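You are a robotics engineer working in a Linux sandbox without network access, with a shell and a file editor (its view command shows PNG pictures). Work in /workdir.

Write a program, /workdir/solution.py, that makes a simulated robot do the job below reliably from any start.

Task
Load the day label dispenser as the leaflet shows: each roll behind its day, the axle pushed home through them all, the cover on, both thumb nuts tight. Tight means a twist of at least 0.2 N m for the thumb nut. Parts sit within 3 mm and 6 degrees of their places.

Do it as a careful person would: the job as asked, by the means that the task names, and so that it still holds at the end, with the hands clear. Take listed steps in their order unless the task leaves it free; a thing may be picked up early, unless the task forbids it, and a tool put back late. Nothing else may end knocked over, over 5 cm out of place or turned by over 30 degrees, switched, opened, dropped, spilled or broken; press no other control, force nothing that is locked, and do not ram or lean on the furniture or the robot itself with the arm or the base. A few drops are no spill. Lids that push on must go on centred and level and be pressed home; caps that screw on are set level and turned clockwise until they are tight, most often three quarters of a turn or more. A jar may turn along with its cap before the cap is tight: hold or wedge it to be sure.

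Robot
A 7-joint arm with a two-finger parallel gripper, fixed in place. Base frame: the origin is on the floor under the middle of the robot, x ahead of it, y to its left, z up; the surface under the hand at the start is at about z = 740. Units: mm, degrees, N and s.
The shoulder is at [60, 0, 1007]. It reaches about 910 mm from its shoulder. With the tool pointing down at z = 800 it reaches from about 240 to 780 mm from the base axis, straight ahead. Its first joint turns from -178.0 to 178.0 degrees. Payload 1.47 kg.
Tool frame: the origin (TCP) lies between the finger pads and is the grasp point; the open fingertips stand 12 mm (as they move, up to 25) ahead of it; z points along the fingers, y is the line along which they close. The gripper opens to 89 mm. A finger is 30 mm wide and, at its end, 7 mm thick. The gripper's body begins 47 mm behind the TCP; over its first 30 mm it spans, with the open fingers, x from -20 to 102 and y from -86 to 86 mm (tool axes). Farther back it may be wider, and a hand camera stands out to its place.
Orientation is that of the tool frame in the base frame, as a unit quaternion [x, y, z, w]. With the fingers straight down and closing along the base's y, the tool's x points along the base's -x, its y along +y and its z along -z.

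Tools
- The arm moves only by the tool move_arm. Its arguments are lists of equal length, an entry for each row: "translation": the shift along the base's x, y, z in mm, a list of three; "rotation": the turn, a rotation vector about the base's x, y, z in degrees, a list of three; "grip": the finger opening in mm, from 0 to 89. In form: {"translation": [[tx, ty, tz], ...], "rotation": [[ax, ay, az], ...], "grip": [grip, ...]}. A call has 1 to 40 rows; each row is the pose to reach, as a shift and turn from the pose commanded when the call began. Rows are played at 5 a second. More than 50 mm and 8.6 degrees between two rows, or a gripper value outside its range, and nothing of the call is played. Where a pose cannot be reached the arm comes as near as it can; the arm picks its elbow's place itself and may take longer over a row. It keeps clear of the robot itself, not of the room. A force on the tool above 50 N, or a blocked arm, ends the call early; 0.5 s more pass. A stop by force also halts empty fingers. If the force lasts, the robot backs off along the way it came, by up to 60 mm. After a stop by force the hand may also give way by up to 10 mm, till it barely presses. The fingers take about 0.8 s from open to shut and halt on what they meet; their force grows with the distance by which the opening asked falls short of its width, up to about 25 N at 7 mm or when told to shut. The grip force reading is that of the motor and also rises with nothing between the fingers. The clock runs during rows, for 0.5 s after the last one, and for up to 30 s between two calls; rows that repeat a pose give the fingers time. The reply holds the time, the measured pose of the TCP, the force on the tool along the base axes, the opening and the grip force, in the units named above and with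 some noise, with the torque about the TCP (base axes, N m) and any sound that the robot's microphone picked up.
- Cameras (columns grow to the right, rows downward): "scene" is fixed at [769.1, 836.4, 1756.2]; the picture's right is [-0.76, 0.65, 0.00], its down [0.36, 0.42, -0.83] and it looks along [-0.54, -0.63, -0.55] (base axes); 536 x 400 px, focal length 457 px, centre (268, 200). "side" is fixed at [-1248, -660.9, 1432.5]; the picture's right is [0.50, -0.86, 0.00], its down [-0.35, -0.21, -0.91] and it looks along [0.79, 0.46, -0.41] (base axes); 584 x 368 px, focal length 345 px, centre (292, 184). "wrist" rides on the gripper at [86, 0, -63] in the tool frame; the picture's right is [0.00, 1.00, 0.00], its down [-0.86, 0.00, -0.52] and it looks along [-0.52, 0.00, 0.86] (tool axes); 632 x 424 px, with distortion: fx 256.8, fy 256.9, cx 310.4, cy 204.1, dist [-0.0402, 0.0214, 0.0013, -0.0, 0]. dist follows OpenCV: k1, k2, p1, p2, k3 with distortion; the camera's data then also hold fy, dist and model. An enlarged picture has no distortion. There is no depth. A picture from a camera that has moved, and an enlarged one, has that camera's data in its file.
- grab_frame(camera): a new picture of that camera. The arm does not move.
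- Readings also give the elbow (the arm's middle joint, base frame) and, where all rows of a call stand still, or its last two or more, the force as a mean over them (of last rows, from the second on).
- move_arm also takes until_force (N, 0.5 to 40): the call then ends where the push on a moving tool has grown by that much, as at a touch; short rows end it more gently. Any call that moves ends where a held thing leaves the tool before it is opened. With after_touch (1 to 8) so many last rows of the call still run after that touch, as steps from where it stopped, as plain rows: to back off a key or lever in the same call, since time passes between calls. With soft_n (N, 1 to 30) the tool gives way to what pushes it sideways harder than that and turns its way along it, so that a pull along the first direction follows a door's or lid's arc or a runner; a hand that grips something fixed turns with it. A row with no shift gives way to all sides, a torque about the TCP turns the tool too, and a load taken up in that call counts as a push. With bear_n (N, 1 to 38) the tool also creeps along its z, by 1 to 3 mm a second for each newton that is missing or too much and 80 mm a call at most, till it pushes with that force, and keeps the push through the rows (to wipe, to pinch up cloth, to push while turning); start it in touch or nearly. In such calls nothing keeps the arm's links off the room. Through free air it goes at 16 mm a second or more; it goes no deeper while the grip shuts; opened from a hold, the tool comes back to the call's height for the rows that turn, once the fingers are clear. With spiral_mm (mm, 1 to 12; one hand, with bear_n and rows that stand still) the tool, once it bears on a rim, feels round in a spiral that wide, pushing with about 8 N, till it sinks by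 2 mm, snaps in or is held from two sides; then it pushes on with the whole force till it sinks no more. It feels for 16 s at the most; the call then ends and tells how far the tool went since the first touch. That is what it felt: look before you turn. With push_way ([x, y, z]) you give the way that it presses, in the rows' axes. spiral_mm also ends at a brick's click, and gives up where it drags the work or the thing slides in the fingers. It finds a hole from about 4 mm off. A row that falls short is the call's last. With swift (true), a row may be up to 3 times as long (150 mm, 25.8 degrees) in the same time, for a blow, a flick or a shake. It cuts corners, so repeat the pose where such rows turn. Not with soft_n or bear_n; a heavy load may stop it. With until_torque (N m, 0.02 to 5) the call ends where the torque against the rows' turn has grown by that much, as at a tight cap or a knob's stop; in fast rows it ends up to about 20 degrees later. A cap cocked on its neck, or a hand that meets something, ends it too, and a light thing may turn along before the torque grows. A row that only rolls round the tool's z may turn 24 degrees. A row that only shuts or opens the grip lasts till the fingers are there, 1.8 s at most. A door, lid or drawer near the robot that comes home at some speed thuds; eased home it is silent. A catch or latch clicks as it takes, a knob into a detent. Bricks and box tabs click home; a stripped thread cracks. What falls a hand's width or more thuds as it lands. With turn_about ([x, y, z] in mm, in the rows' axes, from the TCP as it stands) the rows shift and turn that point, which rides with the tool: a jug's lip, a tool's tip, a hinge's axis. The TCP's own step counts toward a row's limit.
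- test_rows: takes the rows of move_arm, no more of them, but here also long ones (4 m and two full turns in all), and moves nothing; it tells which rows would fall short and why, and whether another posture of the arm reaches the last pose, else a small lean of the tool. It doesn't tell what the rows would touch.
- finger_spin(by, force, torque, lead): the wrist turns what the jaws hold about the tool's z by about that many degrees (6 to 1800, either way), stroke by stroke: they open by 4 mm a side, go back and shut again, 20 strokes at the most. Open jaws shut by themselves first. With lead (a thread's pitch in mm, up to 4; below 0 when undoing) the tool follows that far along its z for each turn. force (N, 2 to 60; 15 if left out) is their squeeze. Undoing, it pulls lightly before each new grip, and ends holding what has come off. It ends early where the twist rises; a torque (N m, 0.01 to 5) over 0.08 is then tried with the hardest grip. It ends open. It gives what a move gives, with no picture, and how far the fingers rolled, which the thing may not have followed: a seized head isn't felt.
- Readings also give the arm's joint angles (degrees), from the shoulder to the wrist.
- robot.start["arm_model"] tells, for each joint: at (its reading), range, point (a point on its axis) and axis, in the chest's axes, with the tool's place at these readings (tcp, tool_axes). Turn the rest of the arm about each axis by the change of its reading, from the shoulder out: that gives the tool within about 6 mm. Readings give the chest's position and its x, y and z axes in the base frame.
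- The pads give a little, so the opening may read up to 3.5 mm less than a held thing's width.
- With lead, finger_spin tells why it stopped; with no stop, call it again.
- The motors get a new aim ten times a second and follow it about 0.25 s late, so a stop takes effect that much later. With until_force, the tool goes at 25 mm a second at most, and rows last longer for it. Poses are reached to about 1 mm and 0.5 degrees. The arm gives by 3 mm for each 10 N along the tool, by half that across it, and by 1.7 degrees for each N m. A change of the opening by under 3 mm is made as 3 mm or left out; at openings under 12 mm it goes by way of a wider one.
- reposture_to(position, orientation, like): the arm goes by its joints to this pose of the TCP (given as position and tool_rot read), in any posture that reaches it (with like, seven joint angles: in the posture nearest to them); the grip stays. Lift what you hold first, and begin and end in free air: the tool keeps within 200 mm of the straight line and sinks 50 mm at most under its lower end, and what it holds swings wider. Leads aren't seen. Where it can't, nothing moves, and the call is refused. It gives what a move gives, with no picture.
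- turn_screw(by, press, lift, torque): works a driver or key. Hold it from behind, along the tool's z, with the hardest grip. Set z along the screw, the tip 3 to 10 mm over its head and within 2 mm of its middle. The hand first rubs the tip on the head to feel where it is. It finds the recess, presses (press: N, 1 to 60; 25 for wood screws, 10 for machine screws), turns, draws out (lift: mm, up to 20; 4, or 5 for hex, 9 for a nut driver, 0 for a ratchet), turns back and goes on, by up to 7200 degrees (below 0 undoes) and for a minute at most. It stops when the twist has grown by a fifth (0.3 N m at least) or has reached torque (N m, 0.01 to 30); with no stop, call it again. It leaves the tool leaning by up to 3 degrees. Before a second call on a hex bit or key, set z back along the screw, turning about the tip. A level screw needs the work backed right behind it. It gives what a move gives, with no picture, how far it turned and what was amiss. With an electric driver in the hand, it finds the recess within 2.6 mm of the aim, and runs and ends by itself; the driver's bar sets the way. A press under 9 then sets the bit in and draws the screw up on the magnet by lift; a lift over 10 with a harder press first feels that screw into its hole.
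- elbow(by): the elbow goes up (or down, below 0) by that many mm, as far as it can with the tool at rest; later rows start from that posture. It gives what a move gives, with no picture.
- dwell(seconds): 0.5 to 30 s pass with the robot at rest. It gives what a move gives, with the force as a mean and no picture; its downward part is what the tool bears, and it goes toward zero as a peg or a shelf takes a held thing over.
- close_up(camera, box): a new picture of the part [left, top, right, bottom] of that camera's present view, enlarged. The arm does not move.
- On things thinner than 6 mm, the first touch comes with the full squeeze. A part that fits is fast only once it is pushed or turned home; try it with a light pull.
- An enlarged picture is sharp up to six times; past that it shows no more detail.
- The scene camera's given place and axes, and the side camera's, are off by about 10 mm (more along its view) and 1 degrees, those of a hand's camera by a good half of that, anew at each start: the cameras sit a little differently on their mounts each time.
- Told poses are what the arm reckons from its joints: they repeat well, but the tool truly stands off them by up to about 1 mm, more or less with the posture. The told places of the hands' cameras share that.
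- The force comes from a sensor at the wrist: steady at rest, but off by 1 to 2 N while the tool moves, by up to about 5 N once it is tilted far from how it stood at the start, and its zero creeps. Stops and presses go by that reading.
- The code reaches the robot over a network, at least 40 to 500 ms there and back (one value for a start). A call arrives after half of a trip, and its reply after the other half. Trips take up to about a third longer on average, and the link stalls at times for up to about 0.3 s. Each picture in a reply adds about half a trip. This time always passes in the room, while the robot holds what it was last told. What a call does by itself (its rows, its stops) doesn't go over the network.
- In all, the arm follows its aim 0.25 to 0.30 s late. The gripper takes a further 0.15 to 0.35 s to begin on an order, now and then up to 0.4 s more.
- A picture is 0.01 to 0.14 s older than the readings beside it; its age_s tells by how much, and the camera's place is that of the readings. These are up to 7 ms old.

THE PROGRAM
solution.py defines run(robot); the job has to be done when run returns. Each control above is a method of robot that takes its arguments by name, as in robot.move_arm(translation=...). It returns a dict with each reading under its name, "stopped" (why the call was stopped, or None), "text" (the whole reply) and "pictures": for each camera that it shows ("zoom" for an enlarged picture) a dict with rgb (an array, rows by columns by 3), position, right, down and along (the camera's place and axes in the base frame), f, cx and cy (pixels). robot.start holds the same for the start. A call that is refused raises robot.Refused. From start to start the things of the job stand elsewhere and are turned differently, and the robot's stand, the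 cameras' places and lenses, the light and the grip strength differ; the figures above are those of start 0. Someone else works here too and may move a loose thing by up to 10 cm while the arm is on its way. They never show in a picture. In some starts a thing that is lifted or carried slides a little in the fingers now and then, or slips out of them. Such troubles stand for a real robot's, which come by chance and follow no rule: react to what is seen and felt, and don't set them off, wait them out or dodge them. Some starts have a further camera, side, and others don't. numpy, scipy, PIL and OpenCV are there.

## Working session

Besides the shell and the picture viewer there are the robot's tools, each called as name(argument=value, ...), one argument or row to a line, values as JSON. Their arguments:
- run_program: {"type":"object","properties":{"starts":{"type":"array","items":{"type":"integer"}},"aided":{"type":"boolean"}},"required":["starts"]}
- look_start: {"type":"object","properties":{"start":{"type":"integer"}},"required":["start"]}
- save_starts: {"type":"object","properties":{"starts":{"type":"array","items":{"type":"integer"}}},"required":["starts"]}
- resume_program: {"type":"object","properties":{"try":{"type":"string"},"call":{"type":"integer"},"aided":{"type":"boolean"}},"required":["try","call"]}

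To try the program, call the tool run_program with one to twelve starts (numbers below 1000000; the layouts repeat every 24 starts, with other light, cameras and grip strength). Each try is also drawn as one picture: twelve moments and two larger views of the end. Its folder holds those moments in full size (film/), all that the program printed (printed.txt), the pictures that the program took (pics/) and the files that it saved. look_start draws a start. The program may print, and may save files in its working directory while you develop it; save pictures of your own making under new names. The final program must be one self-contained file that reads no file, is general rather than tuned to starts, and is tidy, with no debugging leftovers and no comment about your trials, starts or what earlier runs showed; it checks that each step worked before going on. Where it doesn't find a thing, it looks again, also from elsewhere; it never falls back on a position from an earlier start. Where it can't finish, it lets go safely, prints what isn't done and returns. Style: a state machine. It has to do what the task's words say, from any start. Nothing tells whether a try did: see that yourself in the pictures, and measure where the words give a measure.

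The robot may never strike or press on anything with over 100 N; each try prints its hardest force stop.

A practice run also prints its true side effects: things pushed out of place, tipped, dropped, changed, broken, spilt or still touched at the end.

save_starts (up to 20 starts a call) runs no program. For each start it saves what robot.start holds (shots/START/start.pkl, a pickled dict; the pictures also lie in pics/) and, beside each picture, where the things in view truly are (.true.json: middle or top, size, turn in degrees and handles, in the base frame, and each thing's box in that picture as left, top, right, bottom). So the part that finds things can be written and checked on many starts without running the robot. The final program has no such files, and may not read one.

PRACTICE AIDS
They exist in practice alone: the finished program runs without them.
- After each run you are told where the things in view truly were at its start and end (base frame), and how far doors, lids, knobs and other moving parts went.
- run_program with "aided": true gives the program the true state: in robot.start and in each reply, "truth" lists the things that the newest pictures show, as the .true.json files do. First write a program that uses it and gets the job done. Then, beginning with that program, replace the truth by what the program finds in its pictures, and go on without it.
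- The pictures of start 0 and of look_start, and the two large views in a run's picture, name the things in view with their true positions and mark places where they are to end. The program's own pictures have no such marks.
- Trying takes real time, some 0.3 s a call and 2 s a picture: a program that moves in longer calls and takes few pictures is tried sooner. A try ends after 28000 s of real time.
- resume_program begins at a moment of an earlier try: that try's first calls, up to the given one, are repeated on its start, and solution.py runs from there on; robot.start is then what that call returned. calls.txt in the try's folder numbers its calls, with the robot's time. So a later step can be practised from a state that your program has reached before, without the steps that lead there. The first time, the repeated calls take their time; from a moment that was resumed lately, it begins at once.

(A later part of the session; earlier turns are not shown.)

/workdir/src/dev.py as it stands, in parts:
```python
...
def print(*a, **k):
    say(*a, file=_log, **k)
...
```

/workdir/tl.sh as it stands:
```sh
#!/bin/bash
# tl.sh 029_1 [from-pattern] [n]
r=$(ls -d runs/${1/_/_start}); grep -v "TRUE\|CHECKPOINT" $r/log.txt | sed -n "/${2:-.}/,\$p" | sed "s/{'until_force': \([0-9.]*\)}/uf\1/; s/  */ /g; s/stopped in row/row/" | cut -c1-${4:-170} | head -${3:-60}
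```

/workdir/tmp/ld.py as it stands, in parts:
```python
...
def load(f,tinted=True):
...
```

```bash
cd /workdir; grep -n -E "^STATE (take|survey|search|set_aside|fit|recover)|^DROP|^TROUBLE|EXAMINE|MEASURE.*nut" runs/049_start20/log.txt | sed -n '/STATE take MON nut/,$p' | grep -v "MEASURE.*q 0.[0-5]" | cut -c1-190 | head -90
```

```text
827:STATE take MON nut t=1546
831:  MEASURE w0711 MON nut q 0.65 [-264.3  149.6    7.7] moved [-2.1  4.7 -5.9] [-0.   0.   0.6] h 68.1 z -0.0 err [-0.6 -1.  -0.4] true yaw 155.9 tilt 0
832:TROUBLE take MON nut the MON nut is no longer where it was
834:STATE recover MON nut t=1553
841:STATE survey MON nut t=1562
852:  MEASURE w0739 MON nut q 0.68 [-234.2  156.8    8.1] moved [-3.4 -1.1  0.1] [ 0. -0.  0.] h -160.2 z 90.0 err [ 2.5  1.3 -0. ] true yaw -177.1 tilt 0
855:  MEASURE w0742 SUN nut q 0.68 [-234.   156.9    8.1] moved [-3.2 -1.   0.1] [ 0. -0.  0.] h -159.3 z 90.0 err [ 2.7  1.3 -0. ] true yaw -177.1 tilt 0
858:STATE search MON nut t=1618
866:  EXAMINE [752, 755, 757] MON nut q 0.46 [-177.1 -215.    68.1] h 78 tilt 80 err [  59.6 -370.6   60. ] true yaw -177.1 tilt 0 1.4s
872:  EXAMINE [760, 762, 764] MON nut q 0.00 [-109.9   11.4  -12. ] h 91 tilt 57 err [ 126.8 -144.1  -20.1] true yaw -177.1 tilt 0 1.8s
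879:  EXAMINE [767, 769, 772] MON nut q 0.61 [-273.3 -206.6   62.6] h -95 tilt 90 err [  -9.7 -357.2   54.5] true yaw 155.9 tilt 0 1.3s
883:STATE take MON nut t=1680
886:TROUBLE take MON nut the MON nut is no longer where it was
888:STATE recover MON nut t=1684
895:STATE survey MON nut t=1694
906:  MEASURE w0803 SUN nut q 0.90 [-263.4  151.8    8. ] moved [ 0.4 -4.1  0. ] [-0. -0.  0.] h 130.4 z 90.0 err [ 0.3  1.2 -0.1] true yaw 155.9 tilt 0
907:  MEASURE w0806 MON nut q 0.90 [-236.2  156.5    8. ] moved [-1.4  1.   0. ] [ 0. -0.  0.] h -154.9 z 90.0 err [ 0.4  0.9 -0.1] true yaw -177.1 tilt 0
908:STATE search MON nut t=1730
915:  EXAMINE [808, 810, 813] MON nut q 0.65 [-233.1  156.5    7.2] h 179 tilt 67 err [ 3.5  0.9 -0.9] true yaw -177.1 tilt 0 1.4s
919:STATE take MON nut t=1757
922:  MEASURE w0818 MON nut q 0.79 [-233.4  156.6    7.1] moved [-0.2  0.1 -0. ] [-0.3  0.  -0.6] h 178.2 z 23.5 err [ 3.3  1.  -1. ] true yaw -177.1 tilt 0
923:  MEASURE w0818 MON nut q 0.80 [-233.4  156.6    7.2] moved [-0. -0. -0.] [-0.   0.  -0.1] h 178.1 z 23.5 err [ 3.3  1.  -0.9] true yaw -177.1 tilt 0
929:STATE set_aside MON nut t=1780
938:STATE take MON nut t=1800
941:TROUBLE take MON nut the MON nut is no longer where it was
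943:STATE recover MON nut t=1804
950:STATE survey MON nut t=1813
951:  MEASURE w0839 MON nut q 1.00 [-172.4  155.4    8. ] moved [ 0.7 -0.3  0. ] [-0.  0.  0.] h 77.6 z 90.0 err [-0.7  0.9 -0.1] true yaw -155.1 tilt 0
952:  MEASURE w0840 SUN nut q 1.00 [-263.8  151.7    8. ] moved [-0.2 -0.1  0. ] [ 0. -0.  0.] h -148.0 z 90.0 err [-0.1  1.1 -0.1] true yaw 155.9 tilt 0
953:STATE search MON nut t=1816
959:  EXAMINE [842, 844, 846] MON nut q 0.98 [-172.2  155.7    7.3] h 162 tilt 5 err [-0.5  1.2 -0.8] true yaw -155.1 tilt 0 1.7s
963:STATE take MON nut t=1846
966:  MEASURE w0850 MON nut q 1.00 [-171.8  155.6    8.4] moved [ 0.4 -0.1  1. ] [ 0. -0.  0.] h 161.9 z 85.1 err [-0.1  1.1  0.3] true yaw -155.1 tilt 0
967:  MEASURE w0850 MON nut q 1.00 [-171.8  155.6    7.3] moved [ 0. -0.  0.] [-0. -0. -0.] h 161.9 z 85.1 err [-0.1  1.1 -0.8] true yaw -155.1 tilt 0
972:STATE fit_nut MON nut t=1866
976:DROP MON nut row 3 of 41 [-154.  150.  165.] w 0.0
977:TROUBLE fit_nut MON nut dropped
991:STATE recover MON nut t=1875
997:STATE survey MON nut t=1880
998:  MEASURE w0864 MON nut q 1.00 [-170.5  153.7    8. ] moved [ 0.1 -0.   0. ] [ 0.  0. -0.] h -62.2 z 90.0 err [-0.8  1.2 -0.1] true yaw -163.1 tilt 0
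999:  MEASURE w0865 SUN nut q 1.00 [-264.   151.9    8. ] moved [-0.6  0.1  0. ] [ 0. -0.  0.] h -144.4 z 90.0 err [-0.3  1.3 -0.1] true yaw 155.9 tilt 0
1000:STATE search MON nut t=1883
1007:  EXAMINE [868, 870, 872] MON nut q 1.00 [-170.4  153.8    7.3] h -5 tilt 1 err [-0.7  1.3 -0.8] true yaw -163.1 tilt 0 1.8s
1011:STATE take MON nut t=1912
1014:  MEASURE w0877 MON nut q 1.00 [-171.1  154.1    7.9] moved [-0.8  0.3  0.6] [-0. -0.  0.] h -5.3 z 88.7 err [-1.5  1.6 -0.2] true yaw -163.1 tilt 0
1015:  MEASURE w0877 MON nut q 1.00 [-171.1  154.2    7.3] moved [-0.  0.  0.] [-0. -0.  0.] h -5.3 z 88.7 err [-1.4  1.7 -0.8] true yaw -163.1 tilt 0
1020:STATE fit_nut MON nut t=1932
1024:DROP MON nut row 6 of 12 [-11.  87. 165.] w 0.0
1025:TROUBLE fit_nut MON nut dropped
1042:STATE recover MON nut t=1942
1048:STATE survey MON nut t=1947
1049:  MEASURE w0892 MON nut q 1.00 [ 15.9 150.7   8. ] moved [0.3 0.7 0. ] [-0. -0.  0.] h 128.3 z 90.0 err [-0.5  2.4 -0.1] true yaw -116.1 tilt 0
1050:  MEASURE w0893 SUN nut q 1.00 [-263.1  152.1    8. ] moved [-0.9  0.8  0. ] [-0.  0.  0.] h 5.1 z 90.0 err [ 0.6  1.5 -0.1] true yaw 155.9 tilt 0
1051:STATE search MON nut t=1951
1059:  EXAMINE [895, 897, 899] MON nut q 0.99 [ 15.7 150.6   7.7] h -33 tilt 1 err [-0.6  2.3 -0.4] true yaw -116.1 tilt 0 1.7s
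1063:STATE take MON nut t=1979
1065:  MEASURE w0903 MON nut q 1.00 [ 15.4 151.    8. ] moved [-0.4  0.5  0.3] [ 0. -0. -0.] h -33.3 z 89.0 err [-0.9  2.7 -0.1] true yaw -116.1 tilt 0
1066:  MEASURE w0903 MON nut q 1.00 [ 15.4 151.1   7.7] moved [-0.  0.  0.] [ 0. -0. -0.] h -33.4 z 89.0 err [-0.9  2.8 -0.4] true yaw -116.1 tilt 0
1071:STATE fit_nut MON nut t=1995
1074:  MEASURE w0910 MON nut q 0.94 [117.    1.1 115. ] moved [ 0.4  1.1 -0.2] [ 0. -0. -0.] h 8.8 z 89.8 err [-0.2  1.9 -0.1] true yaw -126.1 tilt 1
1080:  MEASURE w0916 MON nut q 0.94 [116.9   0.5 116.4] moved [-0.2  0.5 -0.1] [ 0.  0. -0.] h 18.8 z 89.8 err [-0.2  2.3  0.3] true yaw -126.1 tilt 1
1085:  MEASURE w0921 MON nut q 0.91 [118.1   0.7 116.7] moved [-0.3  0.5  0.1] [ 0.  0. -0.] h 17.8 z 89.8 err [-0.   1.6 -0.4] true yaw -126.1 tilt 1
1090:  MEASURE w0926 MON nut q 0.86 [117.8   2.6 115.6] moved [0.2 0.4 0.1] [ 0. -0. -0.] h 9.3 z 89.8 err [-0.4  1.4 -0.5] true yaw -126.1 tilt 1
1091:  MEASURE w0926 MON nut q 0.82 [117.3   2.7 114.2] moved [-0.2  0.5  7.7] [ 0. -0. -0.] h 8.1 z 89.8 err [-0.8  1.5 -1.9] true yaw -126.1 tilt 1
1096:  MEASURE w0931 MON nut q 0.94 [116.2   2.5 116.1] moved [0.2 0.5 0. ] [ 0. -0.  0.] h 168.9 z 89.8 err [0.  1.3 0.1] true yaw -126.1 tilt 1
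1101:  MEASURE w0936 MON nut q 0.87 [114.7   0.5 115.3] moved [0.1 0.5 0. ] [ 0. -0.  0.] h 168.8 z 89.8 err [-0.5  1.3 -0.8] true yaw -126.1 tilt 1
1102:  MEASURE w0936 MON nut q 0.88 [114.2   0.6 113.8] moved [-0.3  0.6  7.6] [0. 0. 0.] h 170.3 z 89.8 err [-0.9  1.4 -2.3] true yaw -126.1 tilt 1
1114:STATE take SUN nut t=2056
1116:  MEASURE w0945 SUN nut q 0.99 [-263.5  152.4    9.1] moved [-0.4  0.3  1.1] [ 0.  0. -0.] h -72.8 z 90.0 err [0.2 1.8 1. ] true yaw 155.9 tilt 0
1117:  MEASURE w0945 SUN nut q 0.99 [-264.   152.2    8. ] moved [-0. -0.  0.] [0. 0. 0.] h -62.8 z 90.0 err [-0.4  1.6 -0.1] true yaw 155.9 tilt 0
1122:STATE fit_nut SUN nut t=2073
1126:DROP SUN nut row 4 of 9 [-185.   87.  140.] w 0.0
1127:TROUBLE fit_nut SUN nut dropped
1141:STATE recover SUN nut t=2083
1148:STATE survey SUN nut t=2091
1149:  MEASURE w0961 SUN nut q 0.94 [-160.1   74.9    8. ] moved [ 0.3  0.2 -0. ] [-0.  0.  0.] h 0.9 z 90.0 err [-0.4  0.5 -0.1] true yaw -94.1 tilt 180
1150:STATE search SUN nut t=2096
1157:  EXAMINE [963, 966, 968] SUN nut q 1.00 [-160.5   75.7    9.2] h 48 tilt 177 err [-0.8  1.2  1.1] true yaw -94.1 tilt 180 1.8s
1161:STATE take SUN nut t=2121
1163:  MEASURE w0972 SUN nut q 1.00 [-160.3   75.4    9. ] moved [ 0.2 -0.3 -0.2] [-0.  0. -0.] h 48.0 z -87.5 err [-0.6  0.9  0.9] true yaw -94.1 tilt 180
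1164:  MEASURE w0972 SUN nut q 1.00 [-160.3   75.4    9.2] moved [ 0.  0. -0.] [-0. -0. -0.] h 47.9 z -87.5 err [-0.6  0.9  1.1] true yaw -94.1 tilt 180
1167:TROUBLE take SUN nut the hand was stopped: out of reach
1169:STATE recover SUN nut t=2132
1176:STATE survey SUN nut t=2141
1178:  MEASURE w0981 SUN nut q 1.00 [-160.3   75.3    8. ] moved [ 0.9 -0.2 -0. ] [ 0.  0. -0.] h -6.6 z 90.0 err [-0.5  0.8 -0.1] true yaw -94.1 tilt 180
1179:STATE search SUN nut t=2144
1185:  EXAMINE [983, 985, 987] SUN nut q 1.00 [-160.4   75.7    8.9] h 41 tilt 178 err [-0.7  1.2  0.8] true yaw -94.1 tilt 180 2.0s
1189:STATE take SUN nut t=2164
1191:  MEASURE w0991 SUN nut q 0.88 [-160.5   75.2    8.8] moved [-0.1 -0.5 -0.1] [-0. -0. -0.] h 41.1 z -87.8 err [-0.8  0.7  0.7] true yaw -94.1 tilt 180
1192:  MEASURE w0991 SUN nut q 0.87 [-160.5   75.2    8.9] moved [-0.  0. -0.] [-0. -0. -0.] h 40.9 z -87.8 err [-0.8  0.7  0.8] true yaw -94.1 tilt 180
```

```bash
cd /workdir; grep -n -E "TRUE thumb" runs/049_start20/log.txt | cut -c1-120 | uniq -f1 | tail -30; ./tl.sh 049_10 "TROUBLE take axle the axle has left" 75 200 | grep -v TRUE | tail -48
```

```text
213:   TRUE thumb nut [-233.7  149.6    8.1] yaw -178.1 tilt 0 [740.0, 756.0]  
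214:   TRUE thumb nut [-234.7   97.6    8.1] yaw 174.9 tilt 0 [740.0, 756.0]  
265:   TRUE thumb nut [-235.7  154.6    8.1] yaw -176.1 tilt 0 [740.0, 756.0]  
266:   TRUE thumb nut [-263.7  150.6    8.1] yaw 155.9 tilt 0 [740.0, 756.0]  
442:   TRUE thumb nut [-236.7  155.6    8.1] yaw -177.1 tilt 0 [740.0, 756.0]  
443:   TRUE thumb nut [-263.7  150.6    8.1] yaw 155.9 tilt 0 [740.0, 756.0]  
538:   TRUE thumb nut [-236.7  155.6    8.1] yaw -177.1 tilt 0 [740.0, 756.0]  
539:   TRUE thumb nut [-263.7  150.6    8.1] yaw 155.9 tilt 0 [740.0, 756.0]  
605:   TRUE thumb nut [-236.7  155.6    8.1] yaw -177.1 tilt 0 [740.0, 756.0]  
606:   TRUE thumb nut [-263.7  150.6    8.1] yaw 155.9 tilt 0 [740.0, 756.0]  
754:   TRUE thumb nut [-236.7  155.6    8.1] yaw -177.1 tilt 0 [740.0, 756.0]  
755:   TRUE thumb nut [-263.7  150.6    8.1] yaw 155.9 tilt 0 [740.0, 756.0]  
987:   TRUE thumb nut [-169.7  152.5    8.1] yaw -163.1 tilt 0 [740.0, 756.0]  
988:   TRUE thumb nut [-263.7  150.6    8.1] yaw 155.9 tilt 0 [740.0, 756.0]  
1035:   TRUE thumb nut [ 16.3 148.3   8.1] yaw -116.1 tilt 0 [740.0, 756.0]  
1036:   TRUE thumb nut [-263.7  150.6    8.1] yaw 155.9 tilt 0 [740.0, 756.0]  
1137:   TRUE thumb nut [117.2  -1.8  98.1] yaw -128.1 tilt 0 [830.0, 846.0]  
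1138:   TRUE thumb nut [-159.8   74.5    8.1] yaw -94.1 tilt 180 [740.0, 756.0]  
1326:   TRUE thumb nut [117.2  -1.8  98.1] yaw -128.1 tilt 0 [830.0, 846.0]  
1327:   TRUE thumb nut [-99.7 140.4   8.1] yaw -40.1 tilt 0 [740.0, 756.0]  
1406:   TRUE thumb nut [117.2  -1.8  98.1] yaw -128.1 tilt 0 [830.0, 846.0]  
1407:   TRUE thumb nut [-116.8   -1.6   98.1] yaw -103.1 tilt 0 [830.0, 846.0]  
 [393 t=768.3] 4 p=[-135.7 169.2 83. ] F=[ 0.4 0.4 -0.3] M=[-0.07 0.07 -0.01] w=23.6 gf=0.0 j=[-25, 2, 2, 140, -1, 36, -111] 
 [394 t=771.9] 14 uf5.0 p=[-137.2 168.6 28.5] F=[ 0.6 0.3 -0.3] M=[-0.04 0.09 -0.01] w=23.6 gf=0.1 j=[-25, 11, 2, 141, -3, 26, -110] 
 [395 t=773.9] 4 p=[-137.2 168.6 28.5] F=[ 0.6 0.3 -0.1] M=[-0.06 0.18 0. ] w=9.5 gf=27.9 j=[-25, 11, 2, 141, -3, 26, -110] 
 [396 t=777.0] 6 uf15.0 p=[-137.3 168.7 88.7] F=[ 0.4 0.4 -2.1] M=[-0.06 0.13 -0.01] w=9.5 gf=28.2 j=[-25, 1, 2, 140, -2, 37, -111] 
STATE fit_axle axle t=777
 [397 t=780.2] 12 p=[-338.8 0.3 104.5] F=[ 0.3 0.1 -2. ] M=[-0.07 0.14 -0.01] w=9.5 gf=27.8 j=[-34, 43, 2, 74, -1, 62, -122] 
 [398 t=781.9] 5 p=[-338.7 -0.1 64.7] F=[ 0.5 0.6 -1.8] M=[-0.09 0.13 -0.01] w=9.5 gf=28.1 j=[-35, 46, 2, 75, -2, 57, -122] 
 [399 t=782.9] 1 p=[-338.6 -0.2 64.9] F=[ 0.4 0.5 -1.8] M=[-0.07 0.14 -0.01] w=9.5 gf=28.1 j=[-35, 46, 2, 75, -2, 57, -122] 
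 [400 t=787.2] 18 uf3.0 p=[-312.2 -0.2 64.7] F=[ 0.7 0.8 -1.7] M=[-0.07 0.17 0.04] w=9.5 gf=27.9 j=[-33, 43, 2, 81, -2, 55, -120] 
 [401 t=788.2] 1 uf10.0 p=[-312.3 -0.3 64.3] F=[ 0.5 0.4 -1.6] M=[-0.04 0.12 0.01] w=9.5 gf=27.7 j=[-33, 43, 2, 81, -2, 55, -120] 
 [402 t=796.0] 35 uf6.0 p=[-141.7 0.5 64.4] F=[ 0.5 0.3 -1.6] M=[-0.05 0.14 -0.01] w=9.5 gf=27.7 j=[-21, 30, 5, 103, -3, 46, -104] 
 [403 t=798.1] 4 p=[-142.2 0.4 64.6] F=[ 0.5 0.3 -0.4] M=[-0.05 0.06 -0.01] w=23.2 gf=0.1 j=[-21, 30, 5, 103, -3, 46, -104] 
 [404 t=801.3] 6 uf10.0 p=[-142.4 0. 124.8] F=[ 0.6 0.5 -0.1] M=[-0.08 0.07 -0.02] w=23.2 gf=0.0 j=[-22, 25, 6, 100, -3, 54, -105] 
 [405 t=802.2] 1 p=[-142.5 0.1 124.4] F=[ 0.5 0.4 -0.1] M=[-0.06 0.07 -0.01] w=23.2 gf=0.1 j=[-22, 25, 6, 100, -3, 54, -105] 
STATE push_axle axle t=802
 [406 t=810.0] 35 p=[-197. 0.5 131. ] F=[ 0.5 0.3 -0.3] M=[-0.07 0.09 0. ] w=60.0 gf=0.1 j=[-1, 29, -23, 96, 11, 56, 60] 
 MEASURE w0407 axle q 1.33 [-70.1 0.1 43.4] moved [-0.4 0.1 -0.1] [ 0. -0. 0.] h 0.0 z -2.2 err [ 0.4 -0.2 -0.2] true yaw 179.9 tilt 101
 [408 t=812.0] 4 p=[-198.1 0.7 116.1] F=[ 0.6 0.2 -0. ] M=[-0.06 0.1 -0.01] w=36.1 gf=0.0 j=[-1, 30, -23, 97, 12, 54, 60] 
 [409 t=815.6] 14 uf5.0 p=[-199.7 0.2 60.8] F=[ 0.5 0.6 -0.3] M=[-0.1 0.07 0. ] w=36.1 gf=0.1 j=[-3, 35, -21, 98, 14, 47, 59] 
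 [410 t=817.8] 4 p=[-199.7 0.3 60.7] F=[ 0.6 0.4 -0.2] M=[-0.07 0.1 -0.02] w=21.3 gf=27.7 j=[-3, 35, -21, 98, 14, 47, 59] 
 [411 t=819.5] 5 uf15.0 p=[-200.1 0.3 57.7] F=[ 0.7 0.2 -0.1] M=[-0.06 0.21 -0.02] w=21.3 gf=27.5 j=[-4, 36, -20, 97, 16, 49, 57] 
 [412 t=823.2] 15 uf6.0 p=[-156.6 -0.4 58.3] F=[0.1 0.2 0.1] M=[-0.02 0.19 -0.01] w=21.3 gf=27.6 j=[0, 33, -20, 101, 15, 47, 61] 
 [413 t=827.6] 18 uf6.0 p=[-143.4 0.6 58.5] F=[-4.5 0.7 0.4] M=[-0.1 0.32 0.02] w=21.3 gf=28.1 j=[1, 32, -20, 103, 14, 46, 63] 
 [414 t=830.0] 4 p=[-143.4 0.6 58.6] F=[ 0.4 0.5 -0.3] M=[-0.07 0.08 -0.01] w=35.7 gf=0.1 j=[1, 32, -20, 103, 14, 46, 63] 
 [415 t=832.8] 6 uf10.0 p=[-139.5 0.1 99.4] F=[-1.4 -0.1 1.3] M=[-0.01 0.12 0.03] w=35.7 gf=0.7 j=[2, 28, -21, 102, 13, 51, 64] row 5: TOUCH 
TROUBLE push_axle axle the hand was stopped: row 5: the force on the tool changed by as much as was asked; the commanded pose now lies on the row's line, as far along as the tool got
Setback: the hand was stopped: row 5: the force on the tool changed by as much as was asked; the commanded pose now lies on the row's line, as far along as the tool got.
STATE recover axle t=833
 [417 t=834.5] 3 p=[-139.6 0.2 98.5] F=[-1.6 0.5 1.7] M=[-0.04 0.15 -0.01] w=35.7 gf=0.1 j=[2, 28, -21, 102, 13, 51, 64] 
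 [418 t=837.7] 8 uf10.0 p=[-139. 0. 158.1] F=[ 0.8 0.2 -0.3] M=[-0.04 0.12 -0.01] w=35.7 gf=0.0 j=[3, 24, -23, 98, 10, 59, 66] 
 SWIVEL 419 10 [3.1, 24.1, -23.1, 98.9, 10.5, 59.1, 66.4]
 [419 t=838.8] elbow {'by': 300.0} p=[-139.1 0.1 157.9] F=[ 0.6 -0. -0.4] M=[ 0. 0.09 -0.01] w=35.7 gf=0.2 j=[3, 24, -23, 98, 10, 59, 66] {'out of reach, approached as far as the arm can': 'row 1'} SH
STATE choose axle t=839
STATE inspect axle t=839
STATE choose axle t=839
STATE survey axle t=840
 MEASURE w0424 axle q 1.00 [-12.8 -0.2 46. ] moved [-0.3 -0.2 -0. ] [ 0. -0. 0.] h 0.0 z 0.0 err [ 0.7 -0.4 1.3] true yaw 179.9 tilt 101
 MEASURE w0425 cover q 0.99 [ -0.3 -102.3 15.1] moved [-0.7 0.3 0.1] [ 0.2 -0.2 0.1] h 0.1 z 0.2 err [ 0.5 -0.5 0.5] true yaw 179.9 tilt 0
 MEASURE w0426 MON nut q 0.52 [-218.3 108.2 13.5] moved [-4. 0.6 0. ] [ 0. 0. -0.3] h -10.3 z -0.0 err [ 3. -1.6 5.9] true yaw 159.9 tilt 0
 MEASURE w0427 MON nut q 0.95 [-220.3 109.1 8.1] moved [-6.8 1.1 0.1] [-0. 0. 0.] h 89.5 z 90.0 err [ 0.9 -0.6 0.4] true yaw 159.9 tilt 0
 MEASURE w0430 SUN nut q 0.98 [-265.4 148. 8. ] moved [-0.6 -0.1 0. ] [-0. 0. 0.] h 64.3 z 90.0 err [0.8 0.1 0.4] true yaw -165.1 tilt 0
STATE search axle t=850
STATE choose axle t=850
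 [431 t=852.3] 1 p=[-176.9 71.9 311. ] F=[ 0.3 0.3 -0.4] M=[-0.05 0.06 0. ] w=88.9 gf=0.0 j=[13, 1, -29, 105, -19, 68, 78] 
STATE push_axle axle t=852
 [432 t=855.3] 9 p=[-144. -0.3 129.2] F=[ 0.7 0.2 -0.2] M=[-0.06 0.1 0. ] w=60.0 gf=0.0 j=[3, 26, -23, 100, 12, 55, 64] 
 [433 t=856.9] 4 p=[-143.7 0.2 114. ] F=[ 0.7 0.3 -0.2] M=[-0.06 0.09 -0.01] w=36.1 gf=0.1 j=[2, 27, -23, 101, 13, 53, 64] 
 [434 t=860.5] 14 uf5.0 p=[-143.7 -0.2 59.2] F=[ 0.9 0.4 -0.1] M=[-0.07 0.13 -0.01] w=36.1 gf=0.0 j=[1, 32, -21, 103, 15, 46, 62] 
```

```bash
cd /workdir; sed -n 1161,1168p runs/049_start20/log.txt | cut -c1-260; sed -n 1193,1330p runs/049_start20/log.txt | grep -v "TRUE\|SWIVEL\|MEASURE\|CHECKP" | cut -c1-230 | head -70; python3 -c "
import pickle;m=pickle.load(open('tmp/model0.pk','rb'));print(m['range'])"
```

```text
STATE take SUN nut t=2121
   [971 t=2127.2] 15  p=[-156.1   89.8   87.9] F=[ 1.   0.2 -0.7] M=[-0.1   0.11 -0.12] w=56.8 gf=0.0 j=[23, 63, 4, 53, -42, 107, 139]   
  MEASURE w0972 SUN nut q 1.00 [-160.3   75.4    9. ] moved [ 0.2 -0.3 -0.2] [-0.  0. -0.] h 48.0 z -87.5 err [-0.6  0.9  0.9] true yaw -94.1 tilt 180
  MEASURE w0972 SUN nut q 1.00 [-160.3   75.4    9.2] moved [ 0.  0. -0.] [-0. -0. -0.] h 47.9 z -87.5 err [-0.6  0.9  1.1] true yaw -94.1 tilt 180
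   SWIVEL 973 24 [28.3, 81.6, 1.0, 24.3, -41.5, 116.2, 133.4]
   [973 t=2132.4] 6  p=[-146.3  123.7   63.6] F=[ 1.  -0.3 -0.4] M=[-0.05  0.1  -0.13] w=38.8 gf=0.0 j=[28, 81, 1, 24, -41, 116, 133]  {'out of reach, approached as far as the arm can': 'row 4 (row 4: the arm is stretched; short by 13.0 mm and 0.0 degrees)'} S
TROUBLE take SUN nut the hand was stopped: out of reach
Setback: the hand was stopped: out of reach.
   [992 t=2175.9] 6  p=[-146.3  123.7   64.8] F=[ 1.2  0.1 -0.4] M=[-0.08  0.11 -0.13] w=38.8 gf=0.1 j=[30, 83, -9, 21, -33, 116, 130]  {'out of reach, approached as far as the arm can': 'row 4 (row 4: the arm is stretched; short 
TROUBLE take SUN nut the hand was stopped: out of reach
Setback: the hand was stopped: out of reach.
STATE recover SUN nut t=2176
   [994 t=2178.2] 3  p=[-146.2  123.4   64.7] F=[ 1.1  0.1 -0.4] M=[-0.08  0.1  -0.12] w=38.8 gf=0.0 j=[30, 83, -9, 21, -33, 116, 130]   
   [995 t=2181.7] 8 {'until_force': 10.0} p=[-146.6  123.4  125. ] F=[ 1.5 -0.3 -0.4] M=[-0.05  0.13 -0.19] w=38.8 gf=0.2 j=[31, 74, -11, 28, -32, 117, 128]   
   [996 t=2183.0] elbow {'by': 300.0} p=[-146.7  123.5  124.9] F=[ 1.6 -0.3 -0.3] M=[-0.04  0.14 -0.21] w=38.8 gf=0.1 j=[31, 74, -11, 28, -32, 117, 128]  {'out of reach, approached as far as the arm can': 'row 1'} SHORT
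STATE choose SUN nut t=2183
STATE survey SUN nut t=2184
STATE search SUN nut t=2188
   [1001 t=2192.6] 11  p=[-185.1  116.6  132.3] F=[ 3.  -0.6 -1.4] M=[ 0.01  0.34 -0.07] w=88.4 gf=0.0 j=[24, 13, -8, 120, -24, 36, 162]   
   [1003 t=2198.0] 18  p=[-137.3   73.2  139.3] F=[ 2.2 -0.9 -2.7] M=[0.16 0.41 0.03] w=88.4 gf=0.0 j=[0, 34, 5, 82, 6, 73, 83]   
   [1005 t=2202.5] 13  p=[-148.9  163.5  106.5] F=[ 2.2 -1.  -1.5] M=[ 0.03  0.24 -0.18] w=88.4 gf=0.0 j=[28, 50, -3, 65, -24, 88, 104]   
   [1007 t=2204.6] elbow {'by': 300.0} p=[-148.9  163.5  106.6] F=[ 1.9 -1.  -0.9] M=[ 0.03  0.25 -0.19] w=88.4 gf=0.1 j=[28, 49, -3, 65, -24, 88, 104]  {'out of reach, approached as far as the arm can': 'row 1'} SHORT
  EXAMINE [1002, 1004, 1006] SUN nut q 1.00 [-160.8   75.8    8.8] h -13 tilt 175 err [-1.1  1.3  0.7] true yaw -94.1 tilt 180 1.8s
STATE choose SUN nut t=2205
   [1008 t=2207.6] 1  p=[-148.9  163.5  106.6] F=[ 1.9 -1.1 -1. ] M=[ 0.02  0.25 -0.18] w=88.4 gf=0.1 j=[28, 49, -3, 65, -24, 88, 104]   
STATE take SUN nut t=2208
TROUBLE take SUN nut the SUN nut cannot be reached where it lies
Setback: the SUN nut cannot be reached where it lies.
STATE recover SUN nut t=2208
   [1010 t=2212.8] 3  p=[-148.9  163.5  106.6] F=[ 1.9 -1.1 -0.9] M=[ 0.04  0.26 -0.19] w=88.4 gf=0.0 j=[28, 49, -3, 65, -24, 88, 104]   
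   [1011 t=2216.2] 8 {'until_force': 10.0} p=[-148.4  164.   166.9] F=[ 2.  -0.7 -0.9] M=[-0.02  0.27 -0.18] w=88.4 gf=0.1 j=[29, 47, -3, 60, -23, 95, 101]   
   [1012 t=2217.6] elbow {'by': 300.0} p=[-148.3  164.   166.5] F=[ 2.  -0.6 -1. ] M=[-0.03  0.26 -0.18] w=88.4 gf=0.0 j=[29, 47, -3, 60, -23, 95, 101]  {'out of reach, approached as far as the arm can': 'row 1'} SHORT
STATE choose SUN nut t=2218
STATE survey SUN nut t=2219
STATE search SUN nut t=2222
   [1017 t=2227.6] 16  p=[-184.8  117.6  132.6] F=[ 3.3 -0.6 -1.3] M=[ 0.02  0.43 -0.07] w=88.4 gf=0.0 j=[25, 13, -9, 120, -23, 36, 162]   
   [1019 t=2233.1] 18  p=[-136.8   74.1  139.8] F=[ 2.4 -0.9 -2.4] M=[0.16 0.4  0.04] w=88.4 gf=0.3 j=[-1, 34, 6, 82, 5, 73, 84]   
   [1021 t=2237.5] 13  p=[-148.5  164.6  106.1] F=[ 2.3 -0.7 -1.4] M=[-0.03  0.28 -0.19] w=88.4 gf=0.1 j=[27, 50, -2, 65, -24, 89, 105]   
   [1023 t=2239.5] elbow {'by': 300.0} p=[-148.5  164.6  106.1] F=[ 2.1 -0.5 -1. ] M=[-0.04  0.27 -0.18] w=88.4 gf=0.1 j=[27, 50, -2, 65, -24, 89, 105]  {'out of reach, approached as far as the arm can': 'row 1'} SHORT
  EXAMINE [1018, 1020, 1022] SUN nut q 1.00 [-160.4   76.1    8.7] h -88 tilt 176 err [-0.7  1.6  0.6] true yaw -94.1 tilt 180 1.8s
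STATE choose SUN nut t=2240
   [1024 t=2242.5] 1  p=[-148.5  164.6  106.1] F=[ 2.1 -0.5 -1. ] M=[-0.05  0.27 -0.18] w=88.4 gf=0.0 j=[27, 50, -2, 65, -24, 89, 105]   
STATE take SUN nut t=2242
   [1025 t=2253.5] 40  p=[-218.8   23.3   67.5] F=[ 4.3  1.2 -3.2] M=[0.1  0.06 0.23] w=57.2 gf=0.0 j=[-40, 19, 30, 137, 105, 37, -157]   
   [1027 t=2258.2] 4  p=[-202.6   30.7   56.8] F=[ 4.1  1.5 -2.8] M=[0.1  0.08 0.25] w=39.2 gf=0.0 j=[-38, 24, 29, 132, 97, 37, -154]   
   [1028 t=2262.1] 14 {'until_force': 5.0} p=[-171.2   65.4   27.1] F=[ 3.8  1.3 -2.3] M=[0.09 0.1  0.24] w=39.2 gf=0.0 j=[-32, 33, 29, 124, 103, 32, -159]   
   [1029 t=2264.5] 4  p=[-171.2   65.3   27.2] F=[ 3.7  1.3 -2.3] M=[0.08 0.1  0.24] w=26.8 gf=27.5 j=[-32, 33, 29, 124, 103, 32, -159]   
   [1030 t=2267.9] 6 {'until_force': 15.0} p=[-171.5   64.6   87.7] F=[ 4.   1.8 -2.2] M=[0.02 0.14 0.23] w=26.8 gf=28.1 j=[-33, 23, 30, 128, 98, 33, -147]   
Setback: the SUN nut needs a better grip.
STATE set_aside SUN nut t=2268
   [1031 t=2274.5] 28  p=[-182.2  149.4   92.1] F=[ 1.6 -0.8 -2.9] M=[ 0.1   0.34 -0.06] w=26.8 gf=27.7 j=[8, 51, 7, 62, 0, 95, 14]   
   [1032 t=2277.5] 10 {'until_force': 3.0} p=[-182.3  149.4   44.5] F=[ 1.1 -0.7 -2.3] M=[ 0.08  0.29 -0.04] w=26.8 gf=27.9 j=[8, 54, 7, 65, 0, 89, 13]   
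   [1033 t=2280.7] 11 {'until_force': 3.0} p=[-182.1  149.3   29.6] F=[ 1.  -0.8  0.4] M=[ 0.07  0.39 -0.03] w=26.8 gf=28.0 j=[8, 56, 7, 64, 0, 88, 13]   
   [1034 t=2282.9] 4  p=[-182.3  149.5   28.7] F=[ 1.3 -0.9 -1.3] M=[ 0.07  0.31 -0.03] w=38.8 gf=0.1 j=[8, 56, 7, 65, 0, 88, 13]   
   [1035 t=2286.4] 6 {'until_force': 10.0} p=[-182.   149.3   88.7] F=[ 1.8 -0.7 -2.8] M=[ 0.07  0.43 -0.04] w=38.8 gf=0.1 j=[8, 51, 7, 62, 0, 95, 14]   
   [1036 t=2287.6] 1  p=[-182.1  149.2   88.4] F=[ 1.6 -0.6 -2.8] M=[ 0.06  0.41 -0.04] w=38.8 gf=0.1 j=[8, 51, 7, 62, 0, 95, 14]   
STATE take SUN nut t=2288
   [1037 t=2294.7] 22  p=[-289.   149.2   63.2] F=[ 4.4  1.5 -1.1] M=[-0.14  0.2  -0.17] w=56.8 gf=0.1 j=[16, 8, 11, 152, -145, 44, 166]   
   [1039 t=2299.3] 5  p=[-288.7  149.4  200.4] F=[ 4.3  1.5 -0.6] M=[-0.14  0.24 -0.18] w=56.8 gf=0.0 j=[9, -17, 12, 151, -127, 19, 142]   
   [1040 t=2300.9] reposture_to  p=[-189.3  196.1  316.6] F=[4.6 2.4 0. ] M=[-0.15  0.19 -0.32] w=56.8 gf=0.0 j=[10, -9, 10, 131, -126, 19, 141]   
   [1041 t=2302.5] reposture_to  p=[-114.3  226.4  437.9] F=[ 4.8  2.8 -0.1] M=[-0.08  0.07 -0.35] w=56.8 gf=0.1 j=[11, -1, 10, 110, -126, 19, 141]   
   [1042 t=2304.1] reposture_to  p=[-61.1 236.2 560.3] F=[4.4 3.1 0.3] M=[ 0.02 -0.02 -0.43] w=56.8 gf=0.0 j=[10, 7, 10, 90, -126, 19, 142]   
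   [1043 t=2305.7] reposture_to  p=[-34.3 226.7 676.3] F=[4.4 4.2 0. ] M=[ 0.14 -0.17 -0.57] w=56.8 gf=0.0 j=[10, 15, 10, 69, -126, 19, 142]   
   [1044 t=2307.4] reposture_to  p=[-23.8 180.8 681. ] F=[4.4 4.1 0.5] M=[ 0.1  -0.05 -0.7 ] w=56.8 gf=0.1 j=[10, 15, 9, 69, -105, 29, 118]   
   [1045 t=2309.2] reposture_to  p=[-19.6 135.7 653. ] F=[3.8 3.1 0.6] M=[-0.01  0.1  -0.61] w=56.8 gf=0.0 j=[10, 15, 11, 69, -85, 40, 94]   
   [1046 t=2311.0] reposture_to  p=[-27.4 107.5 597.5] F=[4.  1.9 0.3] M=[-0.09  0.23 -0.49] w=56.8 gf=0.1 j=[12, 15, 7, 69, -64, 50, 71]   
   [1047 t=2312.8] reposture_to  p=[-51.  107.8 529.2] F=[3.7 0.8 0.1] M=[-0.09  0.34 -0.29] w=56.8 gf=0.1 j=[15, 15, 3, 70, -42, 60, 47]   
   [1048 t=2314.6] reposture_to  p=[-91.1 139.4 465.2] F=[ 3.3 -0.  -1. ] M=[-0.05  0.34 -0.07] w=56.8 gf=0.1 j=[16, 15, 2, 70, -21, 69, 23]   
   [1049 t=2316.3] reposture_to  p=[-148.7  197.4  424.5] F=[ 2.7 -0.2 -1.7] M=[0.03 0.32 0.05] w=56.8 gf=0.0 j=[19, 15, 0, 69, 0, 80, 0]   
   [1050 t=2324.6] 36  p=[-257.5  149.1   96.7] F=[ 3.6  0.1 -1.3] M=[-0.06  0.37 -0.04] w=56.8 gf=0.1 j=[15, 5, 0, 141, -67, 13, -100]   
   [1052 t=2329.0] 4  p=[-247.3  148.3   78.8] F=[ 3.6  0.2 -1.3] M=[-0.06  0.34 -0.04] w=38.8 gf=0.0 j=[15, 10, 0, 138, -73, 12, -95]   
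   [1053 t=2332.8] 14 {'until_force': 5.0} p=[-219.4  143.5   31.2] F=[ 3.2 -0.  -0.9] M=[-0.04  0.35 -0.02] w=38.8 gf=0.0 j=[16, 21, -3, 129, -87, 10, -82]   
   [1054 t=2335.2] 4  p=[-219.6  143.5   31.4] F=[ 3.3  0.1 -0.8] M=[-0.04  0.36 -0.04] w=26.4 gf=27.8 j=[16, 21, -3, 129, -86, 10, -82]   
   [1055 t=2339.5] 6 {'until_force': 15.0} p=[-218.7  143.3   92.3] F=[ 3.5  0.1 -1.2] M=[-0.06  0.38 -0.05] w=26.4 gf=28.2 j=[12, 11, 1, 134, -65, 13, -104]   
Setback: the SUN nut needs a better grip.
STATE set_aside SUN nut t=2340
   [1056 t=2348.1] 38  p=[-164.9  151.3   87.6] F=[ 3.9  1.7 -2.1] M=[-0.06  0.11  0.06] w=26.4 gf=27.8 j=[-65, 67, 70, 125, -160, 20, 91]   
   [1057 t=2349.5] 2  p=[-165.9  150.4   87.4] F=[ 3.6  1.8 -1.6] M=[-0.06  0.11  0.04] w=26.4 gf=27.8 j=[-65, 67, 70, 125, -160, 21, 91]   
[[-175.0, 175.0], [-116.0, 118.0], [-175.0, 175.0], [-3.0, 181.0], [-175.0, 175.0], [-95.0, 178.0], [-175.0, 175.0]]
```

```bash
cd /workdir; cat tmp/drops.py; python3 tmp/drops.py 040 | cut -c1-200 | head -70; python3 tmp/drops.py 041 | cut -c1-200 | head -50
```

```text
import sys,re,glob
for pat in sys.argv[1:]:
  for d in sorted(glob.glob('/workdir/runs/%s_*'%pat)):
    print(d.split('/')[-1]); L=open(d+'/log.txt').read().split('\n'); cur=None
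    for i,l in enumerate(L):
        if l.startswith('DROP'):
            cur=l.split(' row')[0][5:]; key=cur.split()[0]+' label' if 'roll' in cur else 'thumb' if 'nut' in cur else cur
            T=[re.sub(' +',' ',m.split(key)[1].replace('roll','').replace('nut',''))[:75] for m in L[i+1:i+16] if m.startswith('   TRUE') and key in m]
            print(' ',l[5:].split(' w ')[0],'->',*T)
        elif l.startswith('TROUBLE') and 'dropped' not in l: print('       ',l[8:120])
        elif l.startswith(('PLACED','SKIPPED')): print('       ',l)
040_start1
  blue roll row 7 of 15 [-112.  -22.  165.] ->  [-113.1 -81.4 11.9] yaw 64.9 tilt 0 [740.0, 765.0] 
        PLACED blue roll 1
  yellow roll row 1 of 12 [-234.  -52.  140.] ->  [-255.1 -52.2 32.9] yaw -17.1 tilt 121 [741.0, 804.0] 
        PLACED yellow roll 1
  red roll row 4 of 15 [-273.   -3.  165.] ->  [-290. -2.2 33.9] yaw 89.9 tilt 90 [741.0, 807.0] 
        PLACED red roll 2
  brown roll row 3 of 9 [-141.   14.  165.] ->  [-151. 25.7 27.9] yaw -137.1 tilt 53 [732.0, 804.0] 
        take brown roll the fingers met something beside the brown roll
        PLACED brown roll 2
  green roll row 10 of 12 [-31.   0. 140.] ->  [-62. 0.6 45.9] yaw -90.1 tilt 90 [751.0, 821.0] 
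        PLACED green roll 1
  orange roll row 6 of 9 [-95.   0. 165.] ->  [-50.9 103.6 20.9] yaw 99.9 tilt 166 [742.0, 781.0] 
        fit_roll orange roll the orange roll did not go down into its place
        fit_roll orange roll the orange roll did not go down into its place
        fit_roll orange roll the orange roll did not go down into its place
        fit_roll orange roll the orange roll did not go down into its place
        fit_roll orange roll the orange roll did not go down into its place
        fit_roll orange roll the orange roll did not go down into its place
        fit_roll orange roll the orange roll did not go down into its place
        fit_roll orange roll the orange roll did not go down into its place
040_start14
  blue roll row 7 of 14 [-113.   40.  165.] ->  [1059. 1930.3 -714.1] yaw 39.0 tilt 90 [-5.0, 56.0] 
        search blue roll the blue roll was not found
        search blue roll the blue roll was not found
        search blue roll the blue roll was not found
        search blue roll the blue roll was not found
        search blue roll the blue roll was not found
        SKIPPED blue roll
  yellow roll row 6 of 10 [-21. -12. 142.] ->  [-19. -55.2 25.9] yaw -179.0 tilt 90 [729.0, 803.0] 
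        PLACED yellow roll 1
  red roll row 3 of 13 [-273.   47.  140.] ->  [-300.1 33.6 29.9] yaw -92.0 tilt 90 [739.0, 800.0] 
        PLACED red roll 1
  brown roll row 2 of 9 [-175.   33.  165.] ->  [-149.1 48.7 25.9] yaw 179.0 tilt 90 [733.0, 799.0] 
        PLACED brown roll 1
  green roll row 5 of 11 [-189.  -23.  165.] ->  [-223.1 33.7 29.9] yaw -90.0 tilt 90 [734.0, 806.0] 
        PLACED green roll 1
  orange roll row 2 of 9 [-229.   32.  165.] ->  [-270.1 33.7 29.9] yaw 87.0 tilt 90 [742.0, 798.0] 
        take orange roll the hand was stopped: stopped in row 5: the held thing left the tool; the commanded pose is now
        PLACED orange roll 2
  black roll row 1 of 9 [-290.  -51.  165.] ->  [-302. -50.4 31.9] yaw -42.0 tilt 99 [736.0, 807.0] 
        PLACED black roll 1
  axle row 8 of 40 [-64. 133. 165.] ->  rod [-98.2 190.7 7.9] yaw -26.0 tilt 80 [732.0, 764.0] pitch 1.5 
        push_axle axle the knob of the axle is not seen at the bore
        take axle the fingers did not close on the axle
        push_axle axle the knob of the axle is not seen at the bore
        SKIPPED axle
        take cover the hand was stopped: stopped in row 6: the held thing left the tool; the commanded pose is now the m
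        survey cover the cover was not found
        survey cover the cover was not found
        survey cover the cover was not found
        survey cover the cover was not found
        survey cover the cover was not found
        SKIPPED cover
040_start2
  blue roll row 7 of 15 [-110.  -20.  165.] ->  [-172. -156.4 27.6] yaw -92.3 tilt 90 [734.0, 798.0] 
        PLACED blue roll 2
  yellow roll row 7 of 12 [-30. -33. 140.] ->  [-90.2 -65.6 21.6] yaw 48.7 tilt 161 [739.0, 782.0] 
        PLACED yellow roll 1
  red roll row 11 of 15 [-33. -13. 165.] ->  [-8.6 1.2 48.6] yaw -139.3 tilt 23 [761.0, 812.0] 
        PLACED red roll 1
  brown roll row 2 of 9 [-174.   23.  165.] ->  [-195.1 34.6 31.6] yaw -90.3 tilt 90 [734.0, 807.0] 
        PLACED brown roll 1
  green roll row 5 of 11 [-161.  -43.  141.] ->  [-108.3 -160.9 25.6] yaw -111.3 tilt 31 [740.0, 789.0] 
        PLACED green roll 1
  orange roll row 5 of 9 [-130.    3.  165.] ->  [-152. 11.1 27.6] yaw -90.3 tilt 90 [730.0, 803.0] 
        PLACED orange roll 1
  black roll row 2 of 9 [-255.  -47.  165.] ->  [-289.3 -6.6 31.6] yaw -90.3 tilt 90 [739.0, 801.0] 
        PLACED black roll 1
  axle row 6 of 20 [-69.  67. 165.] ->  rod [-124.9 213.9 9.6] yaw -133.3 tilt 59 [730.0, 767.0] pitch 1.5 
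041_start12
        PLACED blue roll 0
        PLACED yellow roll 0
        PLACED red roll 0
        PLACED brown roll 0
        PLACED green roll 0
        PLACED orange roll 0
        PLACED black roll 0
  axle row 5 of 9 [-307.   66.  140.] ->  rod [-232.1 74.1 7.9] yaw 178.0 tilt 6 [733.0, 764.0] pitch 1.5 
  axle row 1 of 11 [-131.  170.  140.] ->  rod [-60.1 168.1 7.9] yaw -179.0 tilt 8 [732.0, 764.0] pitch 1.6 
  axle row 2 of 11 [-152.  143.  140.] ->  rod [-72.1 140.1 7.9] yaw -177.0 tilt 59 [730.0, 767.0] pitch 1.5 
        PLACED axle 0
  cover row 5 of 7 [ 45.   0. 140.] ->  [ -5.1 -133.9 14.9] yaw -159.0 tilt 180 [752.0, 758.0] 
  cover row 4 of 7 [ 44. -29. 140.] ->  [-19.1 -72.9 14.9] yaw 179.0 tilt 180 [752.0, 758.0] 
        take cover the cover cannot be reached where it lies
        take cover the cover cannot be reached where it lies
        take cover the cover cannot be reached where it lies
        take cover the cover cannot be reached where it lies
        SKIPPED cover
041_start20
        PLACED blue roll 0
        PLACED yellow roll 0
        PLACED red roll 0
        PLACED brown roll 0
        PLACED green roll 0
        PLACED orange roll 0
        PLACED black roll 0
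  axle row 7 of 15 [-167.   56.  140.] ->  rod [-93.7 112.5 10.1] yaw -141.1 tilt 35 [730.0, 771.0] pitch 2.2 
        take axle the fingers met something beside the axle
        take axle the fingers met something beside the axle
  axle row 3 of 12 [-190.   51.  140.] ->  rod [-153.7 168.5 8.1] yaw -162.1 tilt 34 [730.0, 767.0] pitch 1.4 
        take axle the fingers met something beside the axle
        take axle the fingers met something beside the axle
        take axle the axle is no longer where it was
        take axle the fingers met something beside the axle
        SKIPPED axle
  cover row 1 of 6 [  6. -98. 140.] ->  [-30. -97.6 15.1] yaw 170.9 tilt 0 [752.0, 758.0] 
  cover row 3 of 6 [ 31. -35. 140.] ->  [ -6. -73.6 15.1] yaw -178.1 tilt 180 [752.0, 758.0] 
        take cover the cover cannot be reached where it lies
        take cover the cover cannot be reached where it lies
        take cover the cover cannot be reached where it lies
        take cover the cover cannot be reached where it lies
        SKIPPED cover
041_start3
        PLACED blue roll 0
        PLACED yellow roll 0
        PLACED red roll 0
        PLACED brown roll 0
        PLACED green roll 0
        PLACED orange roll 0
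```

```bash
cd /workdir; grep -c "cannot be reached" runs/0[34]*/log.txt | grep -v ":0"; grep -h "^TROUBLE.*cannot be reached" runs/0[34]*/log.txt | sort | uniq -c; grep CHECKPOINT runs/049_start7/log.txt | tail -12;  grep CHECKPOINT runs/049_start16/log.txt | tail -12; ls runs/*/x*.ex | wc -l
```

```text
runs/033_start19/log.txt:13
runs/035_start4/log.txt:2
runs/036_start53/log.txt:3
runs/037_start51/log.txt:32
runs/041_start12/log.txt:8
runs/041_start20/log.txt:8
runs/041_start3/log.txt:14
runs/041_start7/log.txt:12
runs/042_start3/log.txt:2
runs/049_start16/log.txt:10
runs/049_start20/log.txt:2
runs/049_start5/log.txt:2
runs/049_start7/log.txt:10
      2 TROUBLE take SUN nut the SUN nut cannot be reached where it lies
      7 TROUBLE take axle the axle cannot be reached where it lies
      3 TROUBLE take black roll the black roll cannot be reached where it lies
      7 TROUBLE take blue roll the blue roll cannot be reached where it lies
      4 TROUBLE take brown roll the brown roll cannot be reached where it lies
     26 TROUBLE take cover the cover cannot be reached where it lies
      3 TROUBLE take orange roll the orange roll cannot be reached where it lies
      3 TROUBLE take red roll the red roll cannot be reached where it lies
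      5 TROUBLE take yellow roll the yellow roll cannot be reached where it lies
CHECKPOINT survey 365 762.4
CHECKPOINT take 380 791.5
CHECKPOINT survey 394 827.8
CHECKPOINT take 446 920.8
CHECKPOINT survey 450 931.3
CHECKPOINT take 492 1012.5
CHECKPOINT survey 496 1023.0
CHECKPOINT take 536 1101.3
CHECKPOINT survey 540 1111.6
CHECKPOINT take 582 1194.3
CHECKPOINT survey 586 1204.2
CHECKPOINT take 625 1282.9
CHECKPOINT survey 355 851.3
CHECKPOINT take 370 879.6
CHECKPOINT survey 384 911.6
CHECKPOINT take 434 1007.6
CHECKPOINT survey 438 1018.6
CHECKPOINT take 478 1100.3
CHECKPOINT survey 482 1111.1
CHECKPOINT take 523 1191.6
CHECKPOINT survey 527 1202.5
CHECKPOINT take 570 1288.6
CHECKPOINT survey 574 1299.7
CHECKPOINT take 618 1386.3
302
```

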